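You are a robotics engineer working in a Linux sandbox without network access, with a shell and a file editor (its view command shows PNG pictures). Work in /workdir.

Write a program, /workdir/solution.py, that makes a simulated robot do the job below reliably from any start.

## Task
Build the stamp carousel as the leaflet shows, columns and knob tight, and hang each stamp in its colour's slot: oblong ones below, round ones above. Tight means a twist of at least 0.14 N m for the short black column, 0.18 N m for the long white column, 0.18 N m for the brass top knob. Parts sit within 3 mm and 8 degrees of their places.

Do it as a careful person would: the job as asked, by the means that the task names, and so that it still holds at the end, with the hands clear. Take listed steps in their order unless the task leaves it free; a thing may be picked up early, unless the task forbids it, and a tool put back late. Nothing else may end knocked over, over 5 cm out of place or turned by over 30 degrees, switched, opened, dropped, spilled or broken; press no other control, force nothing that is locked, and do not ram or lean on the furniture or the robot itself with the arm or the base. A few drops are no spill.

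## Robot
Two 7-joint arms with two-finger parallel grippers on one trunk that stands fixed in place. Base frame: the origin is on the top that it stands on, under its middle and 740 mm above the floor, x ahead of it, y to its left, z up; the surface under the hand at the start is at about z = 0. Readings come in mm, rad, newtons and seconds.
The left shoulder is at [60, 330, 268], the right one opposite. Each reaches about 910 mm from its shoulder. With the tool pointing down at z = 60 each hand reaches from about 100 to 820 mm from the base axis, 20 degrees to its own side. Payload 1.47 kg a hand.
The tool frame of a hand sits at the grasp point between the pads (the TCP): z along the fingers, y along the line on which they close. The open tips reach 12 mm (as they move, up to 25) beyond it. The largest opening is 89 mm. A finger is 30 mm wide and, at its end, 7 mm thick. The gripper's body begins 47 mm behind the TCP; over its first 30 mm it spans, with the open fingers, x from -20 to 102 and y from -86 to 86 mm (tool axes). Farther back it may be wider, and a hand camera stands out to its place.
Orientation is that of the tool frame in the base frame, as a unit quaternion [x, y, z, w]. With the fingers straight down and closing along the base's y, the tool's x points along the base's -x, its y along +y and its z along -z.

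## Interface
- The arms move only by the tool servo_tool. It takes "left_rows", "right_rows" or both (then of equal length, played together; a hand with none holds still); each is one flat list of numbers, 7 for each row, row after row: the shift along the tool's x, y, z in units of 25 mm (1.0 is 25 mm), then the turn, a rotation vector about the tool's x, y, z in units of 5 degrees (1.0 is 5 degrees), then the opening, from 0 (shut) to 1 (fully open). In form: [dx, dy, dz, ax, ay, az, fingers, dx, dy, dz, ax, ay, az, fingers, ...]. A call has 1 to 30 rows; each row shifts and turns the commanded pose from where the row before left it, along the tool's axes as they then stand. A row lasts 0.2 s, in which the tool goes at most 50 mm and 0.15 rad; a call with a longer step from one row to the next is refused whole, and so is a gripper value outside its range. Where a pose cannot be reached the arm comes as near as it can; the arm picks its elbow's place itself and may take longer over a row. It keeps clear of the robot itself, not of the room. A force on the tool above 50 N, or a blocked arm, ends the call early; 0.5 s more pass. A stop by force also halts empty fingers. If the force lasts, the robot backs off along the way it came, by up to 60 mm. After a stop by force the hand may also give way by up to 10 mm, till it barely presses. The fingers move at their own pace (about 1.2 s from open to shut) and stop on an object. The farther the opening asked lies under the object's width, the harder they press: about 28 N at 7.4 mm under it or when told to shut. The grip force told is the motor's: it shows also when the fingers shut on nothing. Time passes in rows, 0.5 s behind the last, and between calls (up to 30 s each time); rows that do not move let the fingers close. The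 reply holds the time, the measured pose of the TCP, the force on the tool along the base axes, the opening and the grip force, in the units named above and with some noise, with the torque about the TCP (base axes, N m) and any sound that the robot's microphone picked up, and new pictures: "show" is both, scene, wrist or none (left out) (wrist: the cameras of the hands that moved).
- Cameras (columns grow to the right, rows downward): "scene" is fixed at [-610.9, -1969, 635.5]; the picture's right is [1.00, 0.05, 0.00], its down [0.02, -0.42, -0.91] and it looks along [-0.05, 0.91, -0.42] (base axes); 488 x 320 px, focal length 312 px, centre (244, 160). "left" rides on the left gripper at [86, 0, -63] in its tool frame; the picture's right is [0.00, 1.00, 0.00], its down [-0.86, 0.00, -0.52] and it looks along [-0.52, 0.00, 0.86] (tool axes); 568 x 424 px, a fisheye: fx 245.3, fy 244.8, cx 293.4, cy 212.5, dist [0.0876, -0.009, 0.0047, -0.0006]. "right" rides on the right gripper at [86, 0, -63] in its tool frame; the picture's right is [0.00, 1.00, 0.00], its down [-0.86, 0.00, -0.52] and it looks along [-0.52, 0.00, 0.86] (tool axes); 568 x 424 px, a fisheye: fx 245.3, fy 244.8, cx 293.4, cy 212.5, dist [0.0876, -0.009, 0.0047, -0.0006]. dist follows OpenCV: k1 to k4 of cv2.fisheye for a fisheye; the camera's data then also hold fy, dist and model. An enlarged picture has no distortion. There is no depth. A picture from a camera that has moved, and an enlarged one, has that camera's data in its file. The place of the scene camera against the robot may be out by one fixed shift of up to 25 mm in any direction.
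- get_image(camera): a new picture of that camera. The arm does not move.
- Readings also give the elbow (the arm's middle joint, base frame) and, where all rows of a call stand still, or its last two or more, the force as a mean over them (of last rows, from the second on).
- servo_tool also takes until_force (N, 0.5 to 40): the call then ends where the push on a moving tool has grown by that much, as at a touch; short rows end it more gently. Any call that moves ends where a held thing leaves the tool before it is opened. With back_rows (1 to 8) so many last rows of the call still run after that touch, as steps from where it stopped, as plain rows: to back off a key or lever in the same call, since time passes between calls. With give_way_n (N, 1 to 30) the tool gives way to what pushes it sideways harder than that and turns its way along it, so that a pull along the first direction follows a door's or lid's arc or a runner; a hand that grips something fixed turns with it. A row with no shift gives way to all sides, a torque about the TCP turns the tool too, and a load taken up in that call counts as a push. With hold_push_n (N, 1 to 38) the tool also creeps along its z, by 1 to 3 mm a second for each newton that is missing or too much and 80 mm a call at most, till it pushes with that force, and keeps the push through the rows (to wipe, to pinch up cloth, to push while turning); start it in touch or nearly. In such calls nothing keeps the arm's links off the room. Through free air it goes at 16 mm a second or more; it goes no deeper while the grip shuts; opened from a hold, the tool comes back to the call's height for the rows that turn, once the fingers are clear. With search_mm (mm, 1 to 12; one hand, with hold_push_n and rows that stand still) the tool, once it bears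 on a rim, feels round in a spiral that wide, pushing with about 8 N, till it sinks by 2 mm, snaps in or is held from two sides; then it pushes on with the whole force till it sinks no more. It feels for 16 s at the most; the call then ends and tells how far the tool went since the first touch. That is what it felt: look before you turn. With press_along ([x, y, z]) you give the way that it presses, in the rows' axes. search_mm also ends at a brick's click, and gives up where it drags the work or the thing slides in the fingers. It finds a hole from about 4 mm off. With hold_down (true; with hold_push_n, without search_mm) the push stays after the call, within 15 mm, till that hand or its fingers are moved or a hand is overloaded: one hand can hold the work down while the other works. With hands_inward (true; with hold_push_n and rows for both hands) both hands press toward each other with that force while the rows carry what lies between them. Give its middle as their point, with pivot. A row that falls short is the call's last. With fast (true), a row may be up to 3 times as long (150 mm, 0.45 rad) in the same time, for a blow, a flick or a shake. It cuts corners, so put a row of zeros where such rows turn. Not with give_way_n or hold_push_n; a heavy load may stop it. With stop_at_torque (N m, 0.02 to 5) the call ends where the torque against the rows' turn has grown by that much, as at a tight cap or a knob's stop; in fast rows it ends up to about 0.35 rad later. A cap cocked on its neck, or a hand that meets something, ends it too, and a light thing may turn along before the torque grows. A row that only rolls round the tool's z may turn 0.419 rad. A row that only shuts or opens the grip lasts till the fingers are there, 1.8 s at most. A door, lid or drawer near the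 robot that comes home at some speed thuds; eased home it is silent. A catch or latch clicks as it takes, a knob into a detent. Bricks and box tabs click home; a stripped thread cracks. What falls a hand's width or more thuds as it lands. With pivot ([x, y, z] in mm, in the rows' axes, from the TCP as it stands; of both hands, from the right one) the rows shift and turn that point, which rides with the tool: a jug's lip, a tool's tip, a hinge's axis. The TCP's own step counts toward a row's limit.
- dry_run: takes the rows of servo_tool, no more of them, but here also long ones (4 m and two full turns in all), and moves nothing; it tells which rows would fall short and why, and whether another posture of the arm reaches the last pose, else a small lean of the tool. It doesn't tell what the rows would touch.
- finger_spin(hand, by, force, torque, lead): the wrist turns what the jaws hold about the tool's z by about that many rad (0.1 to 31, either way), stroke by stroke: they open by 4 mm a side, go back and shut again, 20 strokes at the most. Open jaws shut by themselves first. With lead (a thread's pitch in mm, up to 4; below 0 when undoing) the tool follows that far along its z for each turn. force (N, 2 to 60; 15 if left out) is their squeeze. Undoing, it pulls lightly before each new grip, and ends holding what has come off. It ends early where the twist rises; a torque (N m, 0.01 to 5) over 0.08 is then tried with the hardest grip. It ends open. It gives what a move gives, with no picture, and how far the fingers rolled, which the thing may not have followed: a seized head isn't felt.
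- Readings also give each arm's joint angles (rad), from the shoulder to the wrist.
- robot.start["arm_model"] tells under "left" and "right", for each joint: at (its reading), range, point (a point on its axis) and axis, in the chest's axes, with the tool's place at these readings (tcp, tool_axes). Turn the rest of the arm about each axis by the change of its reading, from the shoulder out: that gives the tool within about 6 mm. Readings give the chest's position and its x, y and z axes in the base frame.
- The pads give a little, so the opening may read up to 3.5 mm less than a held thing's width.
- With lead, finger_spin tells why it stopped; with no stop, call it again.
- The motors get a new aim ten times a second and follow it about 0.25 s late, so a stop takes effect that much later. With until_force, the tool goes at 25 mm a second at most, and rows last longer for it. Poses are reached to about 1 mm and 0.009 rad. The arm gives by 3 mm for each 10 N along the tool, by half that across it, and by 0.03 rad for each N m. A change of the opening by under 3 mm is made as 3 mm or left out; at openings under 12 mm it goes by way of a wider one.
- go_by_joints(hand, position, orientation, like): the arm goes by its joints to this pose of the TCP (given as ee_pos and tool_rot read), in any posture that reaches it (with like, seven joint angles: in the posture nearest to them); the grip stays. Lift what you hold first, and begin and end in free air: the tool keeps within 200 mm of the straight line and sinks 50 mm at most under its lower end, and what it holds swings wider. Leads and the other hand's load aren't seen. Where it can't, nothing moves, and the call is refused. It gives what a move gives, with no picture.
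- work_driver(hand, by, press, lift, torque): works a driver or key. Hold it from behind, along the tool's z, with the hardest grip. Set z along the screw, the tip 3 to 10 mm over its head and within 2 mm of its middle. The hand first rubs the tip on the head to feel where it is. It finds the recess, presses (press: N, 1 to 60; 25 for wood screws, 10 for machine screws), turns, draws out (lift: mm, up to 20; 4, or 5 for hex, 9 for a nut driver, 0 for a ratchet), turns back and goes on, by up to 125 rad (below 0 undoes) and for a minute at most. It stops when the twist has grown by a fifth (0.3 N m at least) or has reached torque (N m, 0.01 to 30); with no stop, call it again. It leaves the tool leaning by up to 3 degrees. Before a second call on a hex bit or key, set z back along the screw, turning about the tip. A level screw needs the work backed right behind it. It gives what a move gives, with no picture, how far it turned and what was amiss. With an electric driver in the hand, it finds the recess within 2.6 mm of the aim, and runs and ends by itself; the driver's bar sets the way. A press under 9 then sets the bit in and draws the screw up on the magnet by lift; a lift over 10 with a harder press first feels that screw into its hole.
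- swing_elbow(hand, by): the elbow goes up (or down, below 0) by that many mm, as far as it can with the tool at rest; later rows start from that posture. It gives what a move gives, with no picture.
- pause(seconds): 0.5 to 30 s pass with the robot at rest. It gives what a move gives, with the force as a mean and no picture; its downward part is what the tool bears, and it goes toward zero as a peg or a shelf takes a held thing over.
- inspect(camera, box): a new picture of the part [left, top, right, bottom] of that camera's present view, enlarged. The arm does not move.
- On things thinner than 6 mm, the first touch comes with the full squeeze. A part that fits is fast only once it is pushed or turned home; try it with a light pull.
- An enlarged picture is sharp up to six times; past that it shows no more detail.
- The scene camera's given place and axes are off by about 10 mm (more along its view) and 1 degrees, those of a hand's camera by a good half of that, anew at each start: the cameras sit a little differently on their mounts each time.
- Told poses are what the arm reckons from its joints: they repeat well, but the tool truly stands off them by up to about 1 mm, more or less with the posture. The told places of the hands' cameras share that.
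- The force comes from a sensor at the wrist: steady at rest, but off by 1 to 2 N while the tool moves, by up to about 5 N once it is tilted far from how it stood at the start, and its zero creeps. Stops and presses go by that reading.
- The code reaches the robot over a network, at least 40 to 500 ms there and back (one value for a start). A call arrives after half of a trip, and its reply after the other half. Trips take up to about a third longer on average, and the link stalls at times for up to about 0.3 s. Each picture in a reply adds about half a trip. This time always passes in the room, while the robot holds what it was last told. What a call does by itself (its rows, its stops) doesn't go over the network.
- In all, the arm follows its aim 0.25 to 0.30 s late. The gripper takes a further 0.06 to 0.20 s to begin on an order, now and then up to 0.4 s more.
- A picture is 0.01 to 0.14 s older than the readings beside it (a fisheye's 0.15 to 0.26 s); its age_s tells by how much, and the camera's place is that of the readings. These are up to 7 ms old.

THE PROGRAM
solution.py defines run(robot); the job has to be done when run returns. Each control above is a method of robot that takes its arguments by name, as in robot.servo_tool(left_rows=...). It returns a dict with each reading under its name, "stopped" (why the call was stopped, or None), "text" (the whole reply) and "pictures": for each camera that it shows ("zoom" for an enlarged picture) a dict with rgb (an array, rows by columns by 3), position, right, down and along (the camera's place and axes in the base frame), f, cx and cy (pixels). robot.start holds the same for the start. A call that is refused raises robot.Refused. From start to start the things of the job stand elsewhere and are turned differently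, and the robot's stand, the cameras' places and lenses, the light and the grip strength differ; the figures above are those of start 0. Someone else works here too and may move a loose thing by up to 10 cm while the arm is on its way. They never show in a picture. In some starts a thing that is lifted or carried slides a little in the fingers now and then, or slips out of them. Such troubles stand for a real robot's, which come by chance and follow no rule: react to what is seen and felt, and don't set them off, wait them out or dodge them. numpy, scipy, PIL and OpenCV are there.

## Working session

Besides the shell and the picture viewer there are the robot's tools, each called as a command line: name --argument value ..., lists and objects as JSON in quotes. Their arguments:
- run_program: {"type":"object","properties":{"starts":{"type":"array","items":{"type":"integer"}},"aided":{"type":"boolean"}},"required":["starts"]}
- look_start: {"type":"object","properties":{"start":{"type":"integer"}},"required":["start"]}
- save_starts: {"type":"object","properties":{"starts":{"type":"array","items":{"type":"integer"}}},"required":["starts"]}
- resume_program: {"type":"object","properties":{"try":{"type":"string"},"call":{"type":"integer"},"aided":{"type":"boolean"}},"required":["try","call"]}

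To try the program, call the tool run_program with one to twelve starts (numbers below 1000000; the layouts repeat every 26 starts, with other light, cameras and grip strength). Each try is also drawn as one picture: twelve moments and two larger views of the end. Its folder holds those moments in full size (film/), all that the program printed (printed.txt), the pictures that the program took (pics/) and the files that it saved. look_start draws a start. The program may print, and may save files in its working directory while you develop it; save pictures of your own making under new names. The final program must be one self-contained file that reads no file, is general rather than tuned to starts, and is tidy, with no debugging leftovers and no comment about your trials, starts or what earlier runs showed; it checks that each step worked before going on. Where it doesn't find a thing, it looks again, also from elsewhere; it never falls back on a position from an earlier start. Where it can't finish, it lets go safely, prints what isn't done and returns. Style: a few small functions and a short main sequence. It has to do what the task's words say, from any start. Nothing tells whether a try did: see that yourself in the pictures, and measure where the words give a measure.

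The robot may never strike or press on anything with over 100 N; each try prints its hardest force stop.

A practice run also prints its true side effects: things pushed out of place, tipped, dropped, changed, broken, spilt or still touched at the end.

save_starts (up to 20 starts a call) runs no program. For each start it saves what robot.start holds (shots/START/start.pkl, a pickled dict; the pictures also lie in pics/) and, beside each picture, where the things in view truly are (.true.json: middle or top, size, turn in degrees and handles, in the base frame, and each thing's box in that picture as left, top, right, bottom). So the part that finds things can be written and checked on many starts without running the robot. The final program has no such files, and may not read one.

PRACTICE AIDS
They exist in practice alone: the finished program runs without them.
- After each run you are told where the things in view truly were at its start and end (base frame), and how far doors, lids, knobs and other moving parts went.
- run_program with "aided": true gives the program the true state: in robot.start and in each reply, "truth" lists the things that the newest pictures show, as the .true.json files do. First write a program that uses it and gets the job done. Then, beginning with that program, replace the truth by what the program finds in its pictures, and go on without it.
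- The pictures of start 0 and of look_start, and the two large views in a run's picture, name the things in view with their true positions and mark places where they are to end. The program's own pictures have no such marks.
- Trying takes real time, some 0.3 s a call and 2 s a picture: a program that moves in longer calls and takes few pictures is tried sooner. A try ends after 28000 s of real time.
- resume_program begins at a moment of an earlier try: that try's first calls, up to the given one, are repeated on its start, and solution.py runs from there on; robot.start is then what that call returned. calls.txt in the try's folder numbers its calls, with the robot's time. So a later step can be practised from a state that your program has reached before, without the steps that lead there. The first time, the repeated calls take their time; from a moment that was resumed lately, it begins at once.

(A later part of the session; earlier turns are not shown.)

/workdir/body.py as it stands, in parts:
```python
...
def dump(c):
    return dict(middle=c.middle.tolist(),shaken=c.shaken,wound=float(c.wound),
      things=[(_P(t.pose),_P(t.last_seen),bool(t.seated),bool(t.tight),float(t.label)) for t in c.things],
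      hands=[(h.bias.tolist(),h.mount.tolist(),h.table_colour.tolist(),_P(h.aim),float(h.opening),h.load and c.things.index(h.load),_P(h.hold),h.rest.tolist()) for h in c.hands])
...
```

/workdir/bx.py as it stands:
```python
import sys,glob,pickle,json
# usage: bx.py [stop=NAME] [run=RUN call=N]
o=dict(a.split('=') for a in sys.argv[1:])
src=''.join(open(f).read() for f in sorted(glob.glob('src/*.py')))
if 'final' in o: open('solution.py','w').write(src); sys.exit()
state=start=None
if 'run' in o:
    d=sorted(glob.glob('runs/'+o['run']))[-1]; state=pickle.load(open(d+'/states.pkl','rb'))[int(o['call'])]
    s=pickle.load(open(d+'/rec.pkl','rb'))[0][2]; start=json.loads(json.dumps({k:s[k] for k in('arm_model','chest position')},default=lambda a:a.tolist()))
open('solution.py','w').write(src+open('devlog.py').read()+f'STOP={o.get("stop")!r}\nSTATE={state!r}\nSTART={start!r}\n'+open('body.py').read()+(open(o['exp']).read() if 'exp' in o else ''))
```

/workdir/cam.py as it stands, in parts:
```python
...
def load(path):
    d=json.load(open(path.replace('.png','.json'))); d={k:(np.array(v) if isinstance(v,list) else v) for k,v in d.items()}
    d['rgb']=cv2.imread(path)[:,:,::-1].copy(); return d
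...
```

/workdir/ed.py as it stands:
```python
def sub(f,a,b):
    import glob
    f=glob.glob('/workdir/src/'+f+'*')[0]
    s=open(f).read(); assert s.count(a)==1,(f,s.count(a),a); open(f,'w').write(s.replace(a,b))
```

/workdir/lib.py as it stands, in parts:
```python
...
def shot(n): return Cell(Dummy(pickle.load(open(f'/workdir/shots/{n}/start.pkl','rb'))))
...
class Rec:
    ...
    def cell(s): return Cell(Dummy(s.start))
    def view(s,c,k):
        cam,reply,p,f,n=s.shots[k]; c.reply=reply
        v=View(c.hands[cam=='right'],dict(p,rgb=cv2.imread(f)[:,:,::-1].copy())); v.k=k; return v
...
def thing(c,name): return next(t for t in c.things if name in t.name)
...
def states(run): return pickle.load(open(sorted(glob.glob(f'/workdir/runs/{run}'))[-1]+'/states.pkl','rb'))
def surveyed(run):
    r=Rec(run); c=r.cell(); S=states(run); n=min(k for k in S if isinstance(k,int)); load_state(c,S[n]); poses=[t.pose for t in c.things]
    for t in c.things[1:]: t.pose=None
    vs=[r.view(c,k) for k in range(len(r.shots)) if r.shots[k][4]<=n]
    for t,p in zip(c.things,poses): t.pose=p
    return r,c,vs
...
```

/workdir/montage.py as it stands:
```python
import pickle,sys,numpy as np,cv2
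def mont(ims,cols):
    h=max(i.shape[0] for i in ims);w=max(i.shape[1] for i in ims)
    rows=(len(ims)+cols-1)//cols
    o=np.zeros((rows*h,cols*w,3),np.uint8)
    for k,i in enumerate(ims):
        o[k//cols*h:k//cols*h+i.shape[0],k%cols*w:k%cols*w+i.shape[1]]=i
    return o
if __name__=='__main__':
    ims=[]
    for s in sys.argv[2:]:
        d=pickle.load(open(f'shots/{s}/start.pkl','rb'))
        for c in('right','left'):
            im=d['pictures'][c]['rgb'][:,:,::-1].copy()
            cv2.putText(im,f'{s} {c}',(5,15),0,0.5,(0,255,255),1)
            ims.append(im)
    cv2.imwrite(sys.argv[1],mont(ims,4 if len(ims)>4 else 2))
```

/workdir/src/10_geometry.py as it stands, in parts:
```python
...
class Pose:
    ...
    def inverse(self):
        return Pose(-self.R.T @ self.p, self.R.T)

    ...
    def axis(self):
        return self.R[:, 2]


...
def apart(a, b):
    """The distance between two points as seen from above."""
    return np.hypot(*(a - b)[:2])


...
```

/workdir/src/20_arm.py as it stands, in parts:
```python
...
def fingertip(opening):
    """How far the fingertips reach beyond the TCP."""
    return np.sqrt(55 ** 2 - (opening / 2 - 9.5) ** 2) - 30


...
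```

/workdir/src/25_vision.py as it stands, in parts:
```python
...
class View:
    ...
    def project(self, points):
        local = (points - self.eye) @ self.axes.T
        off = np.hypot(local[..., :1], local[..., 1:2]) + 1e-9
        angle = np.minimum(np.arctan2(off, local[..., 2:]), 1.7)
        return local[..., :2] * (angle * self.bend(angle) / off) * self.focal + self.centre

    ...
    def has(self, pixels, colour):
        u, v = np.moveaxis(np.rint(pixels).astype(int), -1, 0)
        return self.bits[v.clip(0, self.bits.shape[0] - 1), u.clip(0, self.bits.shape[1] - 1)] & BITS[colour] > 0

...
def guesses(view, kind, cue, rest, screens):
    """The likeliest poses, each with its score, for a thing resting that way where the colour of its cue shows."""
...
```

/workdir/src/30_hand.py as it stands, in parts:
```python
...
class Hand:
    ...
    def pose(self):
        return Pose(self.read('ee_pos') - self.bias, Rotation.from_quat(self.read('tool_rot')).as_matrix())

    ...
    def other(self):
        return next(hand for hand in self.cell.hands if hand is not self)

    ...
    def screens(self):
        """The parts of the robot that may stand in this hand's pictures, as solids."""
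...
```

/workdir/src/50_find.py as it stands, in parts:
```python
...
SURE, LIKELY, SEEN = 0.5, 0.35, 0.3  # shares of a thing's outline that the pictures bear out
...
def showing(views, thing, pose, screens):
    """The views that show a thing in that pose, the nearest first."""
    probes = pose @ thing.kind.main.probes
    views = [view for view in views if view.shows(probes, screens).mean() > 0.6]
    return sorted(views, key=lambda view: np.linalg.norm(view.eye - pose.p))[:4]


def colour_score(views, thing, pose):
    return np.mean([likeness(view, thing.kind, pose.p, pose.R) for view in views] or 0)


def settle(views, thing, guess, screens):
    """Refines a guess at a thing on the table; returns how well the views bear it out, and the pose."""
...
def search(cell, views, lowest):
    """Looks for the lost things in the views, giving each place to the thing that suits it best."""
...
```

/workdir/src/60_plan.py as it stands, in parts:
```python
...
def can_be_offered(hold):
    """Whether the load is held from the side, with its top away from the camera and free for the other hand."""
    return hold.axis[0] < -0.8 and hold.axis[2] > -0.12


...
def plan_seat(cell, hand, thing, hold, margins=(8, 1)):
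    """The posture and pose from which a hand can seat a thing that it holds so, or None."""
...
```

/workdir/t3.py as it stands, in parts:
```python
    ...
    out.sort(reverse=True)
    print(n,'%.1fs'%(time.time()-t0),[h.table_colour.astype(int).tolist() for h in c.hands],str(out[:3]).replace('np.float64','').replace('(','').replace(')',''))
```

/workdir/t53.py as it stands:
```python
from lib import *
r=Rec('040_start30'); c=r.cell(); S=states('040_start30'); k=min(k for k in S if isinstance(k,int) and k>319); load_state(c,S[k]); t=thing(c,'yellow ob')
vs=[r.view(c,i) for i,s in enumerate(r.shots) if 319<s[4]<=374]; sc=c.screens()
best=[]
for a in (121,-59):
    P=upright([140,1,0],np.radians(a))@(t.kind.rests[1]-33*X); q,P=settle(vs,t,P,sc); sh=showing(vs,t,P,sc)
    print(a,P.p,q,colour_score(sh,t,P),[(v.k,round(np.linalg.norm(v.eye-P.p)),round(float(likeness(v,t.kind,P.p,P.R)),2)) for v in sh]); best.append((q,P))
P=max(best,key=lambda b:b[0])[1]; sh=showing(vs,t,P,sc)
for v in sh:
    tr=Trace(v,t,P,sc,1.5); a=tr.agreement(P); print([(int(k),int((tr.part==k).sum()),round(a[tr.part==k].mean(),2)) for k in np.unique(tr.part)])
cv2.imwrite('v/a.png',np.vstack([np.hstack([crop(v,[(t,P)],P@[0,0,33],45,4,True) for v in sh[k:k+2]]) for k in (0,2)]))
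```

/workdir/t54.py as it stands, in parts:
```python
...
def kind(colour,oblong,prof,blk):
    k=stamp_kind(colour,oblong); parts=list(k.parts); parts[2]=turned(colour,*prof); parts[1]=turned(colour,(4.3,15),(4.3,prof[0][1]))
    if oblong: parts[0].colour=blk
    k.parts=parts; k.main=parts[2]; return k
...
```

View /workdir/v/a.png

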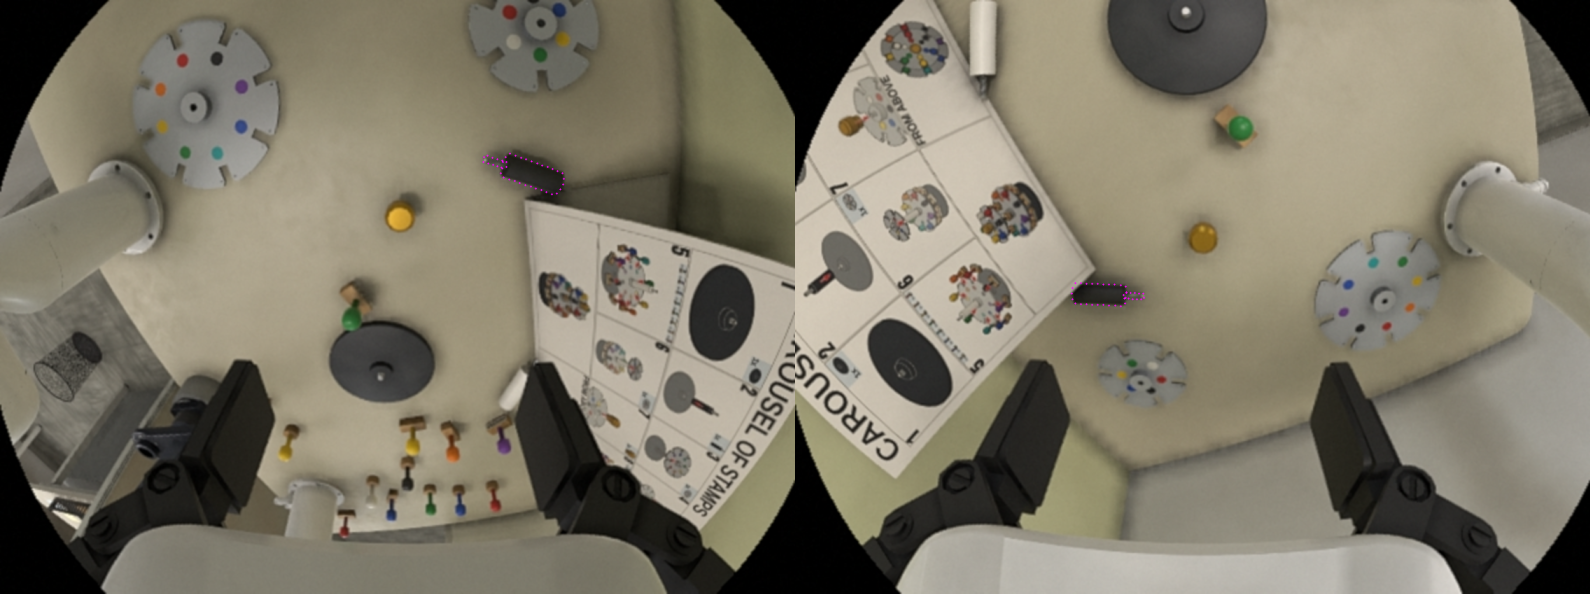

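```bash
cd /workdir && python3 - <<'E'
from ed import sub
sub('15','sides=[at for at in (14, 21, 6, 0, 30, 37) if at < length - 40],','sides=[14, 21, 6, 0, *range(30, length, 8)],')
sub('60','''def can_be_offered(hold):
    """Whether the load is held from the side, with its top away from the camera and free for the other hand."""
    return hold.axis[0] < -0.8 and hold.axis[2] > -0.12
''','''def can_be_offered(thing, hold):
    """Whether the load is held from the side, with its top away from the camera and free for the other hand."""
    gripped_at = (hold.inverse() @ [0, 0, fingertip(thing.kind.width) - 11])[2]
    return hold.axis[0] < -0.8 and hold.axis[2] > -0.12 and gripped_at < thing.kind.tips - 11
''')
sub('60','''    if case not in cell.verdicts:
        cell.verdicts[case] = can_be_offered(hold) or plan_seat(cell, pick.hand, pick.thing, hold, [margin])
    return cell.verdicts[case]''','''    if case not in cell.verdicts:
        cell.verdicts[case] = plan_seat(cell, pick.hand, pick.thing, hold, [margin])
    return cell.verdicts[case] or can_be_offered(pick.thing, hold)''')
sub('60','if not can_be_offered(giver.hold):','if not can_be_offered(giver.load, giver.hold):')
E
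cat > mkfound.py <<'E'
from lib import *
os.makedirs('found',exist_ok=True); F={}
for d in sorted(glob.glob('runs/0[3-9]*')):
    if not os.path.exists(d+'/states.pkl'): continue
    rec=pickle.load(open(d+'/rec.pkl','rb'))
    if rec[0][2]['t']>0: continue
    S=states(d[5:]); n=int(d.split('start')[1])%26; c=shot(0)
    for k in sorted(k for k in S if isinstance(k,int))[:1]:
        for t,s in zip(c.things,S[k]['things']):
            if s[0] and 'base' not in t.name: F.setdefault(n,{})[t.name]=(s[0][0],np.array(s[0][1]))
for n,f in F.items(): pickle.dump(f,open(f'found/{n}.pkl','wb'))
print({n:len(f) for n,f in sorted(F.items())})
E
python3 mkfound.py; V=1 python3 t12.py 14 | tr '\n' ' '
```

```text
{0: 19, 2: 19, 3: 19, 4: 18, 5: 19, 8: 19, 9: 18, 10: 19, 11: 18, 12: 19, 13: 19, 14: 19, 15: 19, 21: 19}
Lshbl/l11 DOWN Lshbl/l11 > Lgrob DOWN Ryeob DOWN Lladi/l15/p6 Rlowh > Rreob/l27/p6 Rorob Lyeob Lgrob Rteob Rblob/l27/p6 Rpuob Rblob Lsmdi Lbrkn Rrero Lwhro/p6 Rgrro Lyero Rblro Rblro 14 OK  90 489 18s Lshbl/l11 DOWN Lgrob DOWN Ryeob DOWN Lladi/l15/p6 Rreob/l27/p6 Rblob/l27/p6 Lwhro/p6 
```

```bash
cd /workdir && cat > t55.py <<'E'
from lib import *
import sys
for run in sys.argv[1:]:
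    r,c,vs=surveyed(run); old=[t.pose for t in c.things]
    for t in c.things[1:]: t.pose=None
    t0=time.time(); finds=search(c,vs,LIKELY); o=[]
    for t,p in list(zip(c.things,old))[1:]:
        best=max([r for r,th,pp in finds if th is t and t.pose and apart(pp.p,t.pose.p)<1e-6],default=0)
        if not t.pose: o.append(t.name+' LOST')
        elif not p or apart(p.p,t.pose.p)>3 or best<.55: o.append(f'{t.name} {best:.2f} {t.pose.p.round()} was {p and p.p.round()}')
    print(run,'%.0fs'%(time.time()-t0),o,flush=True)
E
(python3 t55.py 040_start30 033_start35 034_start37 040_start40 040_start41 034_start26 034_start31 > v/m1.txt & python3 t55.py 040_start28 040_start29 040_start38 034_start36 034_start39 034_start47 033_start34 > v/m2.txt; wait); cat v/m1.txt v/m2.txt; sed -i 's/^best=\[\]/t.pose=None; f=search(c,vs[:4],SURE); print(t.pose and (t.pose.p,t.label),[round(x[0],2) for x in f]); t.pose=None; best=[]/' t53.py; python3 t53.py | head -3 | sed 's/np.float64//g'
```

```text
040_start30 26s ['large disc 0.53 [250. 468.  -0.] was [250. 467.   0.]', 'long white column LOST', 'green oblong stamp 0.55 [ 164. -277.    0.] was [ 164. -277.    0.]', 'teal oblong stamp 0.53 [ 400. -347.    0.] was [ 400. -347.    0.]', 'small disc 0.49 [586. 520.   0.] was [587. 520.   0.]']
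033_start35 25s ['long white column 0.58 [206. 246.  13.] was None', 'small disc 0.53 [516. 447.   0.] was [516. 446.  -0.]', 'white round stamp 0.51 [ 488. -224.    0.] was [ 488. -224.    0.]', 'blue round stamp 0.54 [327. -79.  -0.] was [327. -79.   0.]']
034_start37 33s ['long white column 0.53 [459. 293.  13.] was None', 'white round stamp 0.48 [ 199. -357.    0.] was [ 199. -357.   -0.]']
040_start40 21s []
040_start41 22s ['white round stamp 0.55 [ 194. -303.    0.] was [ 194. -303.    0.]']
034_start26 23s ['black oblong stamp 0.53 [361.  -6.   0.] was [361.  -6.   0.]', 'white round stamp 0.53 [ 452. -136.    0.] was [ 452. -136.    0.]']
034_start31 13s ['blue oblong stamp 0.42 [ -32. -119.    0.] was [ -32. -119.    0.]', 'white round stamp 0.55 [ 358. -164.    0.] was [ 358. -164.    0.]']
040_start28 20s ['red oblong stamp 0.54 [318. -77.   0.] was [318. -78.   0.]', 'white round stamp 0.51 [ 167. -214.    0.] was [ 167. -215.    0.]']
040_start29 14s []
040_start38 18s ['short black column 0.53 [ 277. -187.   13.] was [ 276. -185.   13.]', 'white round stamp 0.50 [ 241. -440.    0.] was [ 241. -440.    0.]']
034_start36 21s ['purple oblong stamp 0.54 [ 416. -155.    0.] was [ 416. -155.    0.]', 'black oblong stamp 0.50 [313. -91.   0.] was [313. -91.   0.]', 'white round stamp 0.53 [ 484. -344.    0.] was [ 484. -344.    0.]']
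034_start39 23s ['teal oblong stamp 0.40 [ 272. -399.    0.] was [ 272. -400.    0.]', 'white round stamp 0.50 [ 328. -367.   -0.] was [ 328. -367.    0.]']
034_start47 31s ['long white column 0.50 [ 58. 140.  13.] was [ 58. 140.  13.]', 'green oblong stamp 0.53 [   6. -231.    0.] was [   6. -231.    0.]', 'teal oblong stamp 0.52 [131.  65.   0.] was [131.  65.   0.]', 'small disc 0.51 [544. 620.   0.] was [544. 621.   0.]', 'black round stamp 0.53 [71. 48.  0.] was [71. 48.  0.]']
033_start34 17s ['white round stamp 0.47 [ 299. -231.    0.] was [ 299. -231.    0.]']
(array([154.5, -25.7,  10. ]), (9.365061998950067)) [(0.57), (0.05), (0.32), (0.07)]
121 [154.3 -25.7  10. ] 0.6144730209098941 0.850090579710145 [(77, 224, 0.86), (63, 230, 0.87), (62, 234, 0.75), (64, 238, 0.93)]
-59 [121.6  28.3  10. ] 0.06794735725498256 0.28306159420289856 [(63, 220, 0.28), (77, 230, 0.22), (62, 245, 0.33), (64, 252, 0.31)]
```

```bash
cd /workdir && cat > t56.py <<'E'
from lib import *
r,c,vs=surveyed('040_start30'); t=thing(c,'long')
for x in c.things[1:]: x.pose=None
sc=c.screens()
seeds = sorted([(np.linalg.norm(view.eye - pose.p) / 2000 - score, pose) for view in vs for score, pose in guesses(view, t.kind, t.kind.main, t.kind.rests[0], sc)], key=lambda seed: seed[0])
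d=[]
for _, pose in seeds:
    if not any(apart(other.p, pose.p) < 12 and other.axis @ pose.axis > 0.9 for other in d): d.append(pose)
print(len(seeds),len(d))
def around(vv,p):
    ring=p@np.array([(0,y,z) for y in(-24,24) for z in(10,37,64)]+[(0,0,-12)])
    return np.mean([v.has(v.project(ring),'white').mean() for v in vv] or 1)
for k,(s,p,n) in enumerate(sorted([(colour_score(showing(vs,t,p,sc),t,p),p,(showing(vs,t,p,sc))) for p in d[:60]],key=lambda a:-a[0])):
    if k<16 or apart(p.p,np.array([270,-70,0]))<40: print(k,'%.2f'%s,p.p,len(n),'%.2f'%settle(vs,t,p,sc)[0],'%.2f'%around(n,p))
E
python3 t56.py
```

```text
51 43
0 0.96 [228.8 389.6  12.6] 4 0.32 0.39
1 0.95 [228.7 398.2  12.6] 4 0.24 0.89
2 0.94 [244.6 376.   12.6] 4 0.30 0.50
3 0.94 [218.  380.8  12.6] 4 0.29 0.43
4 0.93 [180.2 428.   12.6] 4 0.28 0.39
5 0.91 [230.1 412.4  12.6] 4 0.23 0.96
6 0.91 [305.4 405.1  12.6] 4 0.24 0.54
7 0.90 [292.1 442.8  12.6] 4 0.22 0.96
8 0.90 [  -7.9 -260.2   12.6] 4 0.30 0.71
9 0.89 [293.  385.8  12.6] 4 0.26 0.46
10 0.89 [247.8 564.4  12.6] 4 0.32 0.39
11 0.89 [183.6 403.9  12.6] 4 0.24 0.39
12 0.88 [265.2 552.4  12.6] 4 0.22 0.50
13 0.88 [239.7 502.2  12.6] 4 0.27 0.89
14 0.88 [162.8 483.6  12.6] 4 0.26 0.43
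15 0.87 [281.2 398.7  12.6] 4 0.24 0.93
19 0.85 [273.9 -68.2  12.6] 4 0.58 0.07
22 0.80 [267.3 -86.2  12.6] 4 0.40 0.07
```

```bash
cd /workdir && python3 - <<'E'
from ed import sub
sub('50','rating > (lowest if thorough else 0.6):','rating > (lowest if thorough or thing.kind.is_plate else 0.6):')
E
python3 t55.py 040_start30; for r in 28 29 38 41; do echo $r; grep -B4 -A6 '!! Trying' runs/040_start$r/log.txt | grep '^#' | grep -v STATE | cut -c1-140; done
```

```text
040_start30 14s ['large disc 0.53 [250. 468.  -0.] was [250. 467.   0.]', 'long white column 0.59 [271. -68.  13.] was None', 'green oblong stamp 0.55 [ 164. -277.    0.] was [ 164. -277.    0.]', 'teal oblong stamp 0.53 [ 400. -347.    0.] was [ 400. -347.    0.]', 'small disc 0.49 [586. 520.   0.] was [587. 520.   0.]']
28
# fit check_target red oblong stamp q0.84 d[-0.2  0.   0. ] w[ 0.   0.  18.7] at[316.6 -77.7   0. ]
# !! Trying again: the red oblong stamp is not where it was.
# == back_off 
# == take red oblong stamp right at [316.6 -77.7   0. ] open 40 hold axis [0.0, 0.0, -1.0] d -0
29
# fit check_target brass knob q0.00 d[0. 0. 0.] w[0. 0. 0.] at[441.7 -89.4   0. ]
# search brass knob [474.5 -14.6   0. ] ax[0. 0. 1.] yaw 4 lab 0.0 0.73*
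# !! Trying again: the brass knob is not where it was.
# == back_off 
# == take brass knob right at [474.5 -14.6   0. ] open 50 hold axis [0.0, 0.0, -1.0] d 49
# fit check_target brass knob q0.75 d[0.4 0.3 0. ] w[ 0.   0.  20.9] at[474.6 -13.2   0. ]
# !! Trying again: the brass knob is not where it was.
# == back_off 
# == take brass knob right at [474.6 -13.2   0. ] open 50 hold axis [0.0, 0.0, -1.0] d 26
# fit check_target blue round stamp q0.88 d[-0.5  0.   0. ] w[ 0.   0.  21.8] at[160.5 151.9  -0. ]
# !! Trying again: the blue round stamp is not where it was.
# == back_off 
# == take blue round stamp right at [160.5 151.9  -0. ] open 34 hold axis [0.0, 0.0, -1.0] d 47
38
# fit check_target small disc q0.09 d[ 0.3 -1.   0. ] w[0.  0.  0.7] at[516.7 455.2   0. ]
# search small disc LOST 0.26 0.26
# !! Trying again: the small disc is not where it was.
# == back_off 
# == locate small disc
41
# fit check_target short black column q0.11 d[-3.5  2.4  0. ] w[0.  0.  6.5] at[ 98.9 -42.4  12.6]
# search short black column LOST 0.21 0.21
# !! Trying again: the short black column is not where it was.
# == back_off 
# == locate short black column
# fit check_target red round stamp q0.75 d[ 0.  -0.3  0. ] w[  0.    0.  -13.1] at[ 453.6 -457.5    0. ]
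# !! Trying again: the red round stamp slipped out of the fingers.
# == back_off 
# == locate red round stamp
# fit check_target yellow round stamp q0.87 d[ 0.5 -0.1  0. ] w[  0.    0.  -29.8] at[ 294.3 -188.2    0. ]
# !! Trying again: the yellow round stamp is not where it was.
# == back_off 
# == take yellow round stamp right at [ 294.3 -188.2    0. ] open 40 hold axis [0.0, 0.0, -1.0] d 61
# == check_seat black round stamp
# fit find_on_carousel black round stamp q0.65 d[ 1.4 -0.6 -0.2] w[ 0.4 -2.9  7. ] at[271.5 -16.  135.9]
# !! Trying again: the black round stamp does not seem to sit right.
# == back_off 
# == find_carousel 
```

```bash
cd /workdir && python3 - <<'E'
from ed import sub
sub('25','''    local = pivot.inverse() @ pose

''','''    local = pivot.inverse() @ pose
    if thing.kind.turns == 1:  # a round thing's turn about its own axis does not show
        freedom = freedom * np.r_[1, 1, 1, np.abs(pose.axis @ axes) < 0.7]

''')
E
python3 t55.py 040_start29 && python3 bx.py
```

```text
040_start29 9s []
```

run_program --starts '[42,43,44,45,46,48,49,50,51]' --aided true

```text
start 42: the program ran to its end; ended at 1385 s after 650 calls; force stops 0; side effects: none; picture: runs/041_start42/film.png
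truly, at the start (base frame, mm): large slotted disc middle [242.0, 369.0, 8.0], turned -97.0 degrees; red oblong stamp middle [246.0, -208.0, 33.0], turned -89.0 degrees; orange oblong stamp middle [117.0, -213.0, 33.0], turned -162.0 degrees; yellow oblong stamp middle [469.0, -29.0, 33.0], turned -112.0 degrees; green oblong stamp middle [196.0, -235.0, 33.0], turned 112.0 degrees; teal oblong stamp middle [294.0, -170.0, 33.0], turned 175.0 degrees; blue oblong stamp middle [341.0, 168.0, 33.0], turned 73.0 degrees; purple oblong stamp middle [527.0, -399.0, 33.0], turned -24.0 degrees; black oblong stamp middle [400.0, -242.0, 33.0], turned -44.0 degrees; small slotted disc middle [504.0, 415.0, 8.0], turned 38.0 degrees; red round stamp middle [300.0, -255.0, 33.0], turned -125.0 degrees; white round stamp middle [244.0, -377.0, 33.0], turned 147.0 degrees; green round stamp middle [326.0, -441.0, 33.0], turned 66.0 degrees; yellow round stamp middle [408.0, -343.0, 33.0], turned 31.0 degrees; blue round stamp middle [454.0, -161.0, 33.0], turned -163.0 degrees; black round stamp middle [278.0, -101.0, 33.0], turned -52.0 degrees
truly, at the end (base frame, mm): large slotted disc middle [318.0, 11.0, 94.0], turned -92.0 degrees; red oblong stamp middle [315.0, -63.0, 79.0], turned -2.0 degrees; orange oblong stamp middle [368.0, -44.0, 79.0], turned 43.0 degrees; yellow oblong stamp middle [391.0, 9.0, 79.0], turned 88.0 degrees; green oblong stamp middle [372.0, 63.0, 79.0], turned 133.0 degrees; teal oblong stamp middle [321.0, 86.0, 79.0], turned 178.0 degrees; blue oblong stamp middle [266.0, 66.0, 79.0], turned -138.0 degrees; purple oblong stamp middle [244.0, 14.0, 79.0], turned -92.0 degrees; black oblong stamp middle [263.0, -39.0, 79.0], turned -47.0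 degrees; small slotted disc middle [318.0, 12.0, 184.0], turned -94.0 degrees; red round stamp middle [315.0, -37.0, 169.0], turned 124.0 degrees; white round stamp middle [358.0, -16.0, 169.0], turned -98.0 degrees; green round stamp middle [362.0, 34.0, 169.0], turned 128.0 degrees; yellow round stamp middle [321.0, 61.0, 169.0], turned 133.0 degrees; blue round stamp middle [277.0, 39.0, 169.0], turned -26.0 degrees; black round stamp middle [274.0, -10.0, 169.0], turned -179.0 degrees
[141] Trying again: the large disc is not where it was.
[650] The carousel is built and all stamps hang in their slots.

start 43: the program ran to its end; ended at 1550 s after 825 calls; force stops 0; side effects: none; picture: runs/041_start43/film.png
truly, at the start (base frame, mm): large slotted disc middle [298.0, 436.0, 8.0], turned -111.0 degrees; red oblong stamp middle [262.0, -185.0, 33.0], turned -17.0 degrees; orange oblong stamp middle [454.0, -71.0, 33.0], turned 0.0 degrees; yellow oblong stamp middle [180.0, 175.0, 33.0], turned -164.0 degrees; green oblong stamp middle [141.0, -26.0, 33.0], turned 58.0 degrees; teal oblong stamp middle [296.0, 241.0, 33.0], turned 37.0 degrees; blue oblong stamp middle [410.0, -13.0, 33.0], turned -11.0 degrees; purple oblong stamp middle [350.0, -132.0, 33.0], turned 168.0 degrees; black oblong stamp middle [225.0, -388.0, 33.0], turned -72.0 degrees; small slotted disc middle [613.0, 552.0, 8.0], turned -80.0 degrees; red round stamp middle [432.0, -377.0, 33.0], turned -30.0 degrees; white round stamp middle [439.0, 156.0, 33.0], turned 8.0 degrees; green round stamp middle [200.0, -70.0, 33.0], turned -55.0 degrees; yellow round stamp middle [387.0, -80.0, 33.0], turned 158.0 degrees; blue round stamp middle [383.0, -276.0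, 33.0], turned -103.0 degrees; black round stamp middle [175.0, -245.0, 33.0], turned 136.0 degrees
truly, at the end (base frame, mm): large slotted disc middle [319.0, 113.0, 94.0], turned -90.0 degrees; red oblong stamp middle [319.0, 39.0, 79.0], turned 0.0 degrees; orange oblong stamp middle [372.0, 61.0, 79.0], turned 45.0 degrees; yellow oblong stamp middle [393.0, 114.0, 79.0], turned 91.0 degrees; green oblong stamp middle [371.0, 165.0, 79.0], turned 135.0 degrees; teal oblong stamp middle [319.0, 187.0, 79.0], turned -180.0 degrees; blue oblong stamp middle [266.0, 165.0, 79.0], turned -134.0 degrees; purple oblong stamp middle [245.0, 112.0, 79.0], turned -90.0 degrees; black oblong stamp middle [267.0, 59.0, 79.0], turned -44.0 degrees; small slotted disc middle [318.0, 112.0, 184.0], turned -88.0 degrees; red round stamp middle [320.0, 63.0, 169.0], turned -111.0 degrees; white round stamp middle [362.0, 89.0, 169.0], turned -65.0 degrees; green round stamp middle [359.0, 138.0, 169.0], turned -70.0 degrees; yellow round stamp middle [316.0, 161.0, 169.0], turned -134.0 degrees; blue round stamp middle [274.0, 135.0, 169.0], turned 53.0 degrees; black round stamp middle [277.0, 86.0, 169.0], turned -78.0 degrees
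[69] Trying again: the short black column is not where it was.
[330] Trying again: the green oblong stamp slipped out of the fingers.
[782] Trying again: the black round stamp does not seem to sit right.
[825] The carousel is built and all stamps hang in their slots.

start 44: the program ran to its end; ended at 704 s after 326 calls; force stops 0; side effects: none; picture: runs/041_start44/film.png
truly, at the start (base frame, mm): large slotted disc middle [285.0, 471.0, 8.0], turned -97.0 degrees; red oblong stamp middle [242.0, 9.0, 33.0], turned -3.0 degrees; orange oblong stamp middle [295.0, 289.0, 33.0], turned 3.0 degrees; yellow oblong stamp middle [368.0, -212.0, 33.0], turned 36.0 degrees; green oblong stamp middle [360.0, -73.0, 33.0], turned -139.0 degrees; teal oblong stamp middle [280.0, -197.0, 33.0], turned 77.0 degrees; blue oblong stamp middle [461.0, 244.0, 33.0], turned -49.0 degrees; purple oblong stamp middle [434.0, 107.0, 33.0], turned 25.0 degrees; black oblong stamp middle [423.0, 46.0, 33.0], turned 6.0 degrees; small slotted disc middle [565.0, 512.0, 8.0], turned 95.0 degrees; red round stamp middle [197.0, -261.0, 33.0], turned 62.0 degrees; white round stamp middle [334.0, 22.0, 33.0], turned -28.0 degrees; green round stamp middle [156.0, -37.0, 33.0], turned -176.0 degrees; yellow round stamp middle [253.0, -299.0, 33.0], turned -116.0 degrees; blue round stamp middle [536.0, -221.0, 33.0], turned -45.0 degrees; black round stamp middle [481.0, 45.0, 33.0], turned 17.0 degrees
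truly, at the end (base frame, mm): large slotted disc middle [318.0, 162.0, 94.0], turned -90.0 degrees; red oblong stamp middle [242.0, 9.0, 33.0], turned -3.0 degrees; orange oblong stamp middle [242.0, -87.0, 33.0], turned 22.0 degrees; yellow oblong stamp middle [368.0, -212.0, 33.0], turned 36.0 degrees; green oblong stamp middle [360.0, -73.0, 33.0], turned -139.0 degrees; teal oblong stamp middle [280.0, -197.0, 33.0], turned 77.0 degrees; blue oblong stamp middle [461.0, 244.0, 33.0], turned -49.0 degrees; purple oblong stamp middle [467.0, -113.0, 33.0], turned 43.0 degrees; black oblong stamp middle [423.0, 46.0, 33.0], turned 6.0 degrees; small slotted disc middle [565.0, 512.0, 8.0], turned 95.0 degrees; red round stamp middle [197.0, -261.0, 33.0], turned 62.0 degrees; white round stamp middle [334.0, 22.0, 33.0], turned -28.0 degrees; green round stamp middle [156.0, -37.0, 33.0], turned -176.0 degrees; yellow round stamp middle [253.0, -299.0, 33.0], turned -116.0 degrees; blue round stamp middle [536.0, -221.0, 33.0], turned -45.0 degrees; black round stamp middle [481.0, 45.0, 33.0], turned 17.0 degrees
truly, parts that move: first tall cupboard door turns from 0 (shut) to 90 (open) degrees: 0 at the start, 0 to 0 on the way, 0 at the end
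[235] Trying again: the fingers did not close well on the long white column.
[245] Trying again: something is in the way of the long white column.
[254] Trying again: the fingers touched something on their way to the long white column.
[265] Trying again: the fingers touched something on their way to the long white column.
[274] Trying again: something is in the way of the long white column.
[280] Trying again: something is in the way of the long white column.
[288] Trying again: the fingers touched something on their way to the long white column.
[296] Trying again: something is in the way of the long white column.
[305] Trying again: the fingers touched something on their way to the long white column.
[313] Trying again: something is in the way of the long white column.
[325] Not done: long white column, red oblong stamp, orange oblong stamp, yellow oblong stamp, green oblong stamp, teal oblong stamp, blue oblong stamp, purple oblong stamp, black oblong stamp, small disc, brass knob, red round stamp, white round stamp, green round stamp, yellow round stamp, blue round stamp, black round stamp

start 45: the program ran to its end; ended at 1562 s after 710 calls; force stops 0; side effects: none; picture: runs/041_start45/film.png
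truly, at the start (base frame, mm): large slotted disc middle [320.0, 341.0, 8.0], turned -88.0 degrees; red oblong stamp middle [400.0, -101.0, 33.0], turned -117.0 degrees; orange oblong stamp middle [449.0, -215.0, 33.0], turned -160.0 degrees; yellow oblong stamp middle [259.0, -413.0, 33.0], turned -95.0 degrees; green oblong stamp middle [170.0, 2.0, 33.0], turned 25.0 degrees; teal oblong stamp middle [229.0, -203.0, 33.0], turned -117.0 degrees; blue oblong stamp middle [438.0, 148.0, 33.0], turned 174.0 degrees; purple oblong stamp middle [302.0, -136.0, 33.0], turned -70.0 degrees; black oblong stamp middle [348.0, -62.0, 33.0], turned 87.0 degrees; small slotted disc middle [590.0, 414.0, 8.0], turned -8.0 degrees; red round stamp middle [520.0, -265.0, 33.0], turned 124.0 degrees; white round stamp middle [405.0, -446.0, 33.0], turned 8.0 degrees; green round stamp middle [195.0, -263.0, 33.0], turned 150.0 degrees; yellow round stamp middle [210.0, -84.0, 33.0], turned -140.0 degrees; blue round stamp middle [267.0, -261.0, 33.0], turned 68.0 degrees; black round stamp middle [156.0, -146.0, 33.0], turned 90.0 degrees
truly, at the end (base frame, mm): large slotted disc middle [321.0, 60.0, 94.0], turned -93.0 degrees; red oblong stamp middle [318.0, -14.0, 79.0], turned -3.0 degrees; orange oblong stamp middle [372.0, 5.0, 79.0], turned 42.0 degrees; yellow oblong stamp middle [395.0, 57.0, 79.0], turned 86.0 degrees; green oblong stamp middle [377.0, 109.0, 79.0], turned 132.0 degrees; teal oblong stamp middle [324.0, 134.0, 79.0], turned 179.0 degrees; blue oblong stamp middle [272.0, 115.0, 79.0], turned -137.0 degrees; purple oblong stamp middle [247.0, 63.0, 79.0], turned -92.0 degrees; black oblong stamp middle [266.0, 9.0, 79.0], turned -48.0 degrees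; small slotted disc middle [322.0, 59.0, 184.0], turned -94.0 degrees; red round stamp middle [318.0, 10.0, 169.0], turned 22.0 degrees; white round stamp middle [363.0, 32.0, 169.0], turned 8.0 degrees; green round stamp middle [366.0, 81.0, 169.0], turned -123.0 degrees; yellow round stamp middle [326.0, 108.0, 169.0], turned -112.0 degrees; blue round stamp middle [281.0, 87.0, 169.0], turned -77.0 degrees; black round stamp middle [278.0, 37.0, 169.0], turned -15.0 degrees
[214] Trying again: the long white column does not seem to sit right.
[297] Trying again: the yellow oblong stamp is not where it was.
[323] Trying again: the yellow oblong stamp does not seem to sit right.
[710] The carousel is built and all stamps hang in their slots.

start 46: the program ran to its end; ended at 1402 s after 708 calls; force stops 0; side effects: none; picture: runs/041_start46/film.png
truly, at the start (base frame, mm): large slotted disc middle [279.0, 484.0, 8.0], turned 25.0 degrees; red oblong stamp middle [428.0, -344.0, 33.0], turned 88.0 degrees; orange oblong stamp middle [259.0, -155.0, 33.0], turned 167.0 degrees; yellow oblong stamp middle [188.0, -376.0, 33.0], turned -25.0 degrees; green oblong stamp middle [285.0, -354.0, 33.0], turned 121.0 degrees; teal oblong stamp middle [428.0, 266.0, 33.0], turned 172.0 degrees; blue oblong stamp middle [262.0, -21.0, 33.0], turned -16.0 degrees; purple oblong stamp middle [488.0, 45.0, 33.0], turned -80.0 degrees; black oblong stamp middle [486.0, -110.0, 33.0], turned -88.0 degrees; small slotted disc middle [566.0, 468.0, 8.0], turned 140.0 degrees; red round stamp middle [361.0, -90.0, 33.0], turned 76.0 degrees; white round stamp middle [374.0, -163.0, 33.0], turned 152.0 degrees; green round stamp middle [397.0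, -244.0, 33.0], turned 168.0 degrees; yellow round stamp middle [117.0, -58.0, 33.0], turned -106.0 degrees; blue round stamp middle [330.0, -26.0, 33.0], turned -39.0 degrees; black round stamp middle [320.0, -258.0, 33.0], turned 38.0 degrees
truly, at the end (base frame, mm): large slotted disc middle [318.0, 112.0, 94.0], turned -90.0 degrees; red oblong stamp middle [319.0, 38.0, 79.0], turned 0.0 degrees; orange oblong stamp middle [372.0, 61.0, 79.0], turned 44.0 degrees; yellow oblong stamp middle [393.0, 113.0, 79.0], turned 92.0 degrees; green oblong stamp middle [372.0, 164.0, 79.0], turned 135.0 degrees; teal oblong stamp middle [319.0, 186.0, 79.0], turned -180.0 degrees; blue oblong stamp middle [266.0, 165.0, 79.0], turned -135.0 degrees; purple oblong stamp middle [244.0, 111.0, 79.0], turned -89.0 degrees; black oblong stamp middle [267.0, 59.0, 79.0], turned -46.0 degrees; small slotted disc middle [317.0, 112.0, 184.0], turned -92.0 degrees; red round stamp middle [317.0, 63.0, 169.0], turned -54.0 degrees; white round stamp middle [360.0, 87.0, 169.0], turned 107.0 degrees; green round stamp middle [361.0, 136.0, 169.0], turned -164.0 degrees; yellow round stamp middle [320.0, 161.0, 169.0], turned -83.0 degrees; blue round stamp middle [275.0, 139.0, 169.0], turned 79.0 degrees; black round stamp middle [275.0, 88.0, 169.0], turned -128.0 degrees
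[319] Trying again: the yellow oblong stamp does not seem to sit right.
[708] The carousel is built and all stamps hang in their slots.

start 48: the program ran to its end; ended at 1717 s after 784 calls; force stops 0; side effects: none; picture: runs/041_start48/film.png
truly, at the start (base frame, mm): large slotted disc middle [241.0, 359.0, 8.0], turned -99.0 degrees; red oblong stamp middle [307.0, -228.0, 33.0], turned -78.0 degrees; orange oblong stamp middle [233.0, 193.0, 33.0], turned -24.0 degrees; yellow oblong stamp middle [224.0, -415.0, 33.0], turned 139.0 degrees; green oblong stamp middle [408.0, -192.0, 33.0], turned 175.0 degrees; teal oblong stamp middle [418.0, 32.0, 33.0], turned 18.0 degrees; blue oblong stamp middle [106.0, 8.0, 33.0], turned -17.0 degrees; purple oblong stamp middle [230.0, -353.0, 33.0], turned -3.0 degrees; black oblong stamp middle [295.0, -99.0, 33.0], turned -103.0 degrees; small slotted disc middle [512.0, 453.0, 8.0], turned -106.0 degrees; red round stamp middle [121.0, -67.0, 33.0], turned 116.0 degrees; white round stamp middle [37.0, -78.0, 33.0], turned 77.0 degrees; green round stamp middle [103.0, -230.0, 33.0], turned -80.0 degrees; yellow round stamp middle [242.0, -278.0, 33.0], turned -20.0 degrees; blue round stamp middle [296.0, -367.0, 33.0], turned -116.0 degrees; black round stamp middle [300.0, -299.0, 33.0], turned 13.0 degrees
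truly, at the end (base frame, mm): large slotted disc middle [268.0, 61.0, 94.0], turned -90.0 degrees; red oblong stamp middle [269.0, -13.0, 79.0], turned 1.0 degrees; orange oblong stamp middle [322.0, 9.0, 79.0], turned 46.0 degrees; yellow oblong stamp middle [342.0, 61.0, 79.0], turned 91.0 degrees; green oblong stamp middle [321.0, 114.0, 79.0], turned 134.0 degrees; teal oblong stamp middle [268.0, 136.0, 79.0], turned -180.0 degrees; blue oblong stamp middle [215.0, 113.0, 79.0], turned -133.0 degrees; purple oblong stamp middle [194.0, 60.0, 79.0], turned -91.0 degrees; black oblong stamp middle [216.0, 9.0, 79.0], turned -44.0 degrees; small slotted disc middle [268.0, 62.0, 184.0], turned -88.0 degrees; red round stamp middle [270.0, 12.0, 169.0], turned -48.0 degrees; white round stamp middle [311.0, 38.0, 169.0], turned 158.0 degrees; green round stamp middle [309.0, 87.0, 169.0], turned -113.0 degrees; yellow round stamp middle [267.0, 111.0, 169.0], turned 160.0 degrees; blue round stamp middle [224.0, 84.0, 169.0], turned 61.0 degrees; black round stamp middle [226.0, 35.0, 169.0], turned -170.0 degrees
[263] Trying again: the yellow oblong stamp slipped out of the fingers.
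[370] Trying again: the blue oblong stamp slipped out of the fingers.
[482] Trying again: the purple oblong stamp does not seem to sit right.
[572] Trying again: the brass knob is not where it was.
[784] The carousel is built and all stamps hang in their slots.

start 49: the program ran to its end; ended at 1466 s after 668 calls; force stops 0; side effects: none; picture: runs/041_start49/film.png
truly, at the start (base frame, mm): large slotted disc middle [257.0, 396.0, 8.0], turned 42.0 degrees; red oblong stamp middle [465.0, -283.0, 33.0], turned 127.0 degrees; orange oblong stamp middle [485.0, 267.0, 33.0], turned -119.0 degrees; yellow oblong stamp middle [455.0, -28.0, 33.0], turned -86.0 degrees; green oblong stamp middle [216.0, -348.0, 33.0], turned -108.0 degrees; teal oblong stamp middle [144.0, 47.0, 33.0], turned -143.0 degrees; blue oblong stamp middle [259.0, -156.0, 33.0], turned -96.0 degrees; purple oblong stamp middle [332.0, -264.0, 33.0], turned 20.0 degrees; black oblong stamp middle [259.0, -262.0, 33.0], turned 45.0 degrees; small slotted disc middle [585.0, 441.0, 8.0], turned -139.0 degrees; red round stamp middle [329.0, -136.0, 33.0], turned -130.0 degrees; green round stamp middle [542.0, -157.0, 33.0], turned 157.0 degrees; yellow round stamp middle [446.0, -136.0, 33.0], turned -134.0 degrees; blue round stamp middle [487.0, 122.0, 33.0], turned -13.0 degrees; black round stamp middle [161.0, -132.0, 33.0], turned -156.0 degrees; short black column middle [314.0, -31.0, 13.0], turned 27.0 degrees
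truly, at the end (base frame, mm): large slotted disc middle [318.0, 113.0, 94.0], turned -90.0 degrees; red oblong stamp middle [318.0, 38.0, 79.0], turned 0.0 degrees; orange oblong stamp middle [371.0, 60.0, 79.0], turned 45.0 degrees; yellow oblong stamp middle [392.0, 113.0, 79.0], turned 90.0 degrees; green oblong stamp middle [369.0, 166.0, 79.0], turned -46.0 degrees; teal oblong stamp middle [319.0, 187.0, 79.0], turned -179.0 degrees; blue oblong stamp middle [264.0, 164.0, 79.0], turned -136.0 degrees; purple oblong stamp middle [244.0, 113.0, 79.0], turned -90.0 degrees; black oblong stamp middle [266.0, 60.0, 79.0], turned -44.0 degrees; small slotted disc middle [318.0, 113.0, 184.0], turned -92.0 degrees; red round stamp middle [316.0, 64.0, 169.0], turned 102.0 degrees; white round stamp middle [360.0, 87.0, 169.0], turned 95.0 degrees; green round stamp middle [361.0, 135.0, 169.0], turned -59.0 degrees; yellow round stamp middle [319.0, 162.0, 169.0], turned -57.0 degrees; blue round stamp middle [276.0, 138.0, 169.0], turned -168.0 degrees; black round stamp middle [275.0, 89.0, 169.0], turned 113.0 degrees
[162] Trying again: the long white column is not where it was.
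[668] The carousel is built and all stamps hang in their slots.

start 50: the program ran to its end; ended at 1431 s after 699 calls; force stops 0; side effects: none; picture: runs/041_start50/film.png
truly, at the start (base frame, mm): large slotted disc middle [151.0, 166.0, 8.0], turned -7.0 degrees; red oblong stamp middle [396.0, -261.0, 33.0], turned 160.0 degrees; orange oblong stamp middle [460.0, 75.0, 33.0], turned -42.0 degrees; yellow oblong stamp middle [492.0, -170.0, 33.0], turned 145.0 degrees; green oblong stamp middle [487.0, -328.0, 33.0], turned 7.0 degrees; teal oblong stamp middle [405.0, 36.0, 33.0], turned 109.0 degrees; purple oblong stamp middle [441.0, -522.0, 33.0], turned 163.0 degrees; black oblong stamp middle [280.0, -375.0, 33.0], turned 4.0 degrees; small slotted disc middle [452.0, 322.0, 8.0], turned -127.0 degrees; red round stamp middle [315.0, -222.0, 33.0], turned 120.0 degrees; white round stamp middle [103.0, -499.0, 33.0], turned -118.0 degrees; green round stamp middle [349.0, -415.0, 33.0], turned 57.0 degrees; yellow round stamp middle [196.0, -626.0, 33.0], turned 28.0 degrees; blue round stamp middle [240.0, -492.0, 33.0], turned 142.0 degrees; black round stamp middle [310.0, -486.0, 33.0], turned 173.0 degrees; short black column middle [431.0, 162.0, 13.0], turned -85.0 degrees
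truly, at the end (base frame, mm): large slotted disc middle [316.0, -94.0, 94.0], turned -90.0 degrees; red oblong stamp middle [316.0, -168.0, 79.0], turned 0.0 degrees; orange oblong stamp middle [368.0, -146.0, 79.0], turned 45.0 degrees; yellow oblong stamp middle [391.0, -94.0, 79.0], turned 90.0 degrees; blue oblong stamp middle [263.0, -42.0, 79.0], turned -136.0 degrees; purple oblong stamp middle [242.0, -93.0, 79.0], turned -90.0 degrees; black oblong stamp middle [263.0, -146.0, 79.0], turned -45.0 degrees; small slotted disc middle [315.0, -94.0, 184.0], turned -92.0 degrees; red round stamp middle [313.0, -143.0, 169.0], turned 99.0 degrees; white round stamp middle [357.0, -120.0, 169.0], turned 167.0 degrees; green round stamp middle [358.0, -71.0, 169.0], turned 102.0 degrees; blue round stamp middle [273.0, -67.0, 169.0], turned -11.0 degrees; black round stamp middle [272.0, -117.0, 169.0], turned 53.0 degrees; long white column middle [315.0, -94.0, 151.0], turned 58.0 degrees; brass top knob middle [315.0, -94.0, 207.0], turned -150.0 degrees; first tall cupboard door middle [309.0, -857.0, 292.0], turned to 0.0 degrees (shut 0.0, open 90.0)
truly, parts that move: first tall cupboard door turns from 0 (shut) to 90 (open) degrees: 0 at the start, 0 to 0 on the way, 0 at the end
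[699] The carousel is built and all stamps hang in their slots.

start 51: the program ran to its end; ended at 1156 s after 528 calls; force stops 0; side effects: none; picture: runs/041_start51/film.png
truly, at the start (base frame, mm): large slotted disc middle [308.0, 397.0, 8.0], turned 179.0 degrees; red oblong stamp middle [528.0, -108.0, 33.0], turned 10.0 degrees; orange oblong stamp middle [120.0, 201.0, 33.0], turned 37.0 degrees; yellow oblong stamp middle [364.0, -80.0, 33.0], turned 164.0 degrees; green oblong stamp middle [195.0, 172.0, 33.0], turned 36.0 degrees; teal oblong stamp middle [74.0, 57.0, 33.0], turned 129.0 degrees; blue oblong stamp middle [178.0, -110.0, 33.0], turned -29.0 degrees; purple oblong stamp middle [464.0, 17.0, 33.0], turned 126.0 degrees; black oblong stamp middle [340.0, -258.0, 33.0], turned 52.0 degrees; small slotted disc middle [588.0, 479.0, 8.0], turned 107.0 degrees; red round stamp middle [516.0, -193.0, 33.0], turned -119.0 degrees; white round stamp middle [259.0, -256.0, 33.0], turned 45.0 degrees; green round stamp middle [287.0, -107.0, 33.0], turned -20.0 degrees; yellow round stamp middle [443.0, -116.0, 33.0], turned -66.0 degrees; blue round stamp middle [306.0, -358.0, 33.0], turned 43.0 degrees; black round stamp middle [323.0, -15.0, 33.0], turned -57.0 degrees
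truly, at the end (base frame, mm): large slotted disc middle [318.0, 111.0, 94.0], turned -89.0 degrees; red oblong stamp middle [528.0, -108.0, 33.0], turned 10.0 degrees; orange oblong stamp middle [120.0, 201.0, 33.0], turned 37.0 degrees; yellow oblong stamp middle [364.0, -80.0, 33.0], turned 164.0 degrees; green oblong stamp middle [109.0, -60.0, 11.0], turned 149.0 degrees; teal oblong stamp middle [74.0, 57.0, 33.0], turned 129.0 degrees; blue oblong stamp middle [178.0, -110.0, 33.0], turned -29.0 degrees; purple oblong stamp middle [444.0, -39.0, 33.0], turned 127.0 degrees; black oblong stamp middle [340.0, -258.0, 33.0], turned 52.0 degrees; small slotted disc middle [588.0, 479.0, 8.0], turned 107.0 degrees; red round stamp middle [516.0, -193.0, 33.0], turned -119.0 degrees; white round stamp middle [259.0, -256.0, 33.0], turned 45.0 degrees; green round stamp middle [287.0, -107.0, 33.0], turned -20.0 degrees; yellow round stamp middle [443.0, -138.0, 33.0], turned -68.0 degrees; blue round stamp middle [306.0, -358.0, 33.0], turned 43.0 degrees; black round stamp middle [368.0, -163.0, 33.0], turned -79.0 degrees
truly, parts that move: first tall cupboard door turns from 0 (shut) to 90 (open) degrees: 0 at the start, 0 to 0 on the way, 0 at the end
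[115] Trying again: the red oblong stamp is nowhere to be seen.
[185] Trying again: something is in the way of the green oblong stamp.
[191] Trying again: something is in the way of the green oblong stamp.
[197] Trying again: something is in the way of the green oblong stamp.
[203] Trying again: something is in the way of the green oblong stamp.
[209] Trying again: something is in the way of the green oblong stamp.
[215] Trying again: something is in the way of the green oblong stamp.
[528] Not done: long white column, red oblong stamp, orange oblong stamp, yellow oblong stamp, green oblong stamp, teal oblong stamp, blue oblong stamp, purple oblong stamp, black oblong stamp, small disc, brass knob, red round stamp, white round stamp, green round stamp, yellow round stamp, blue round stamp, black round stamp
```

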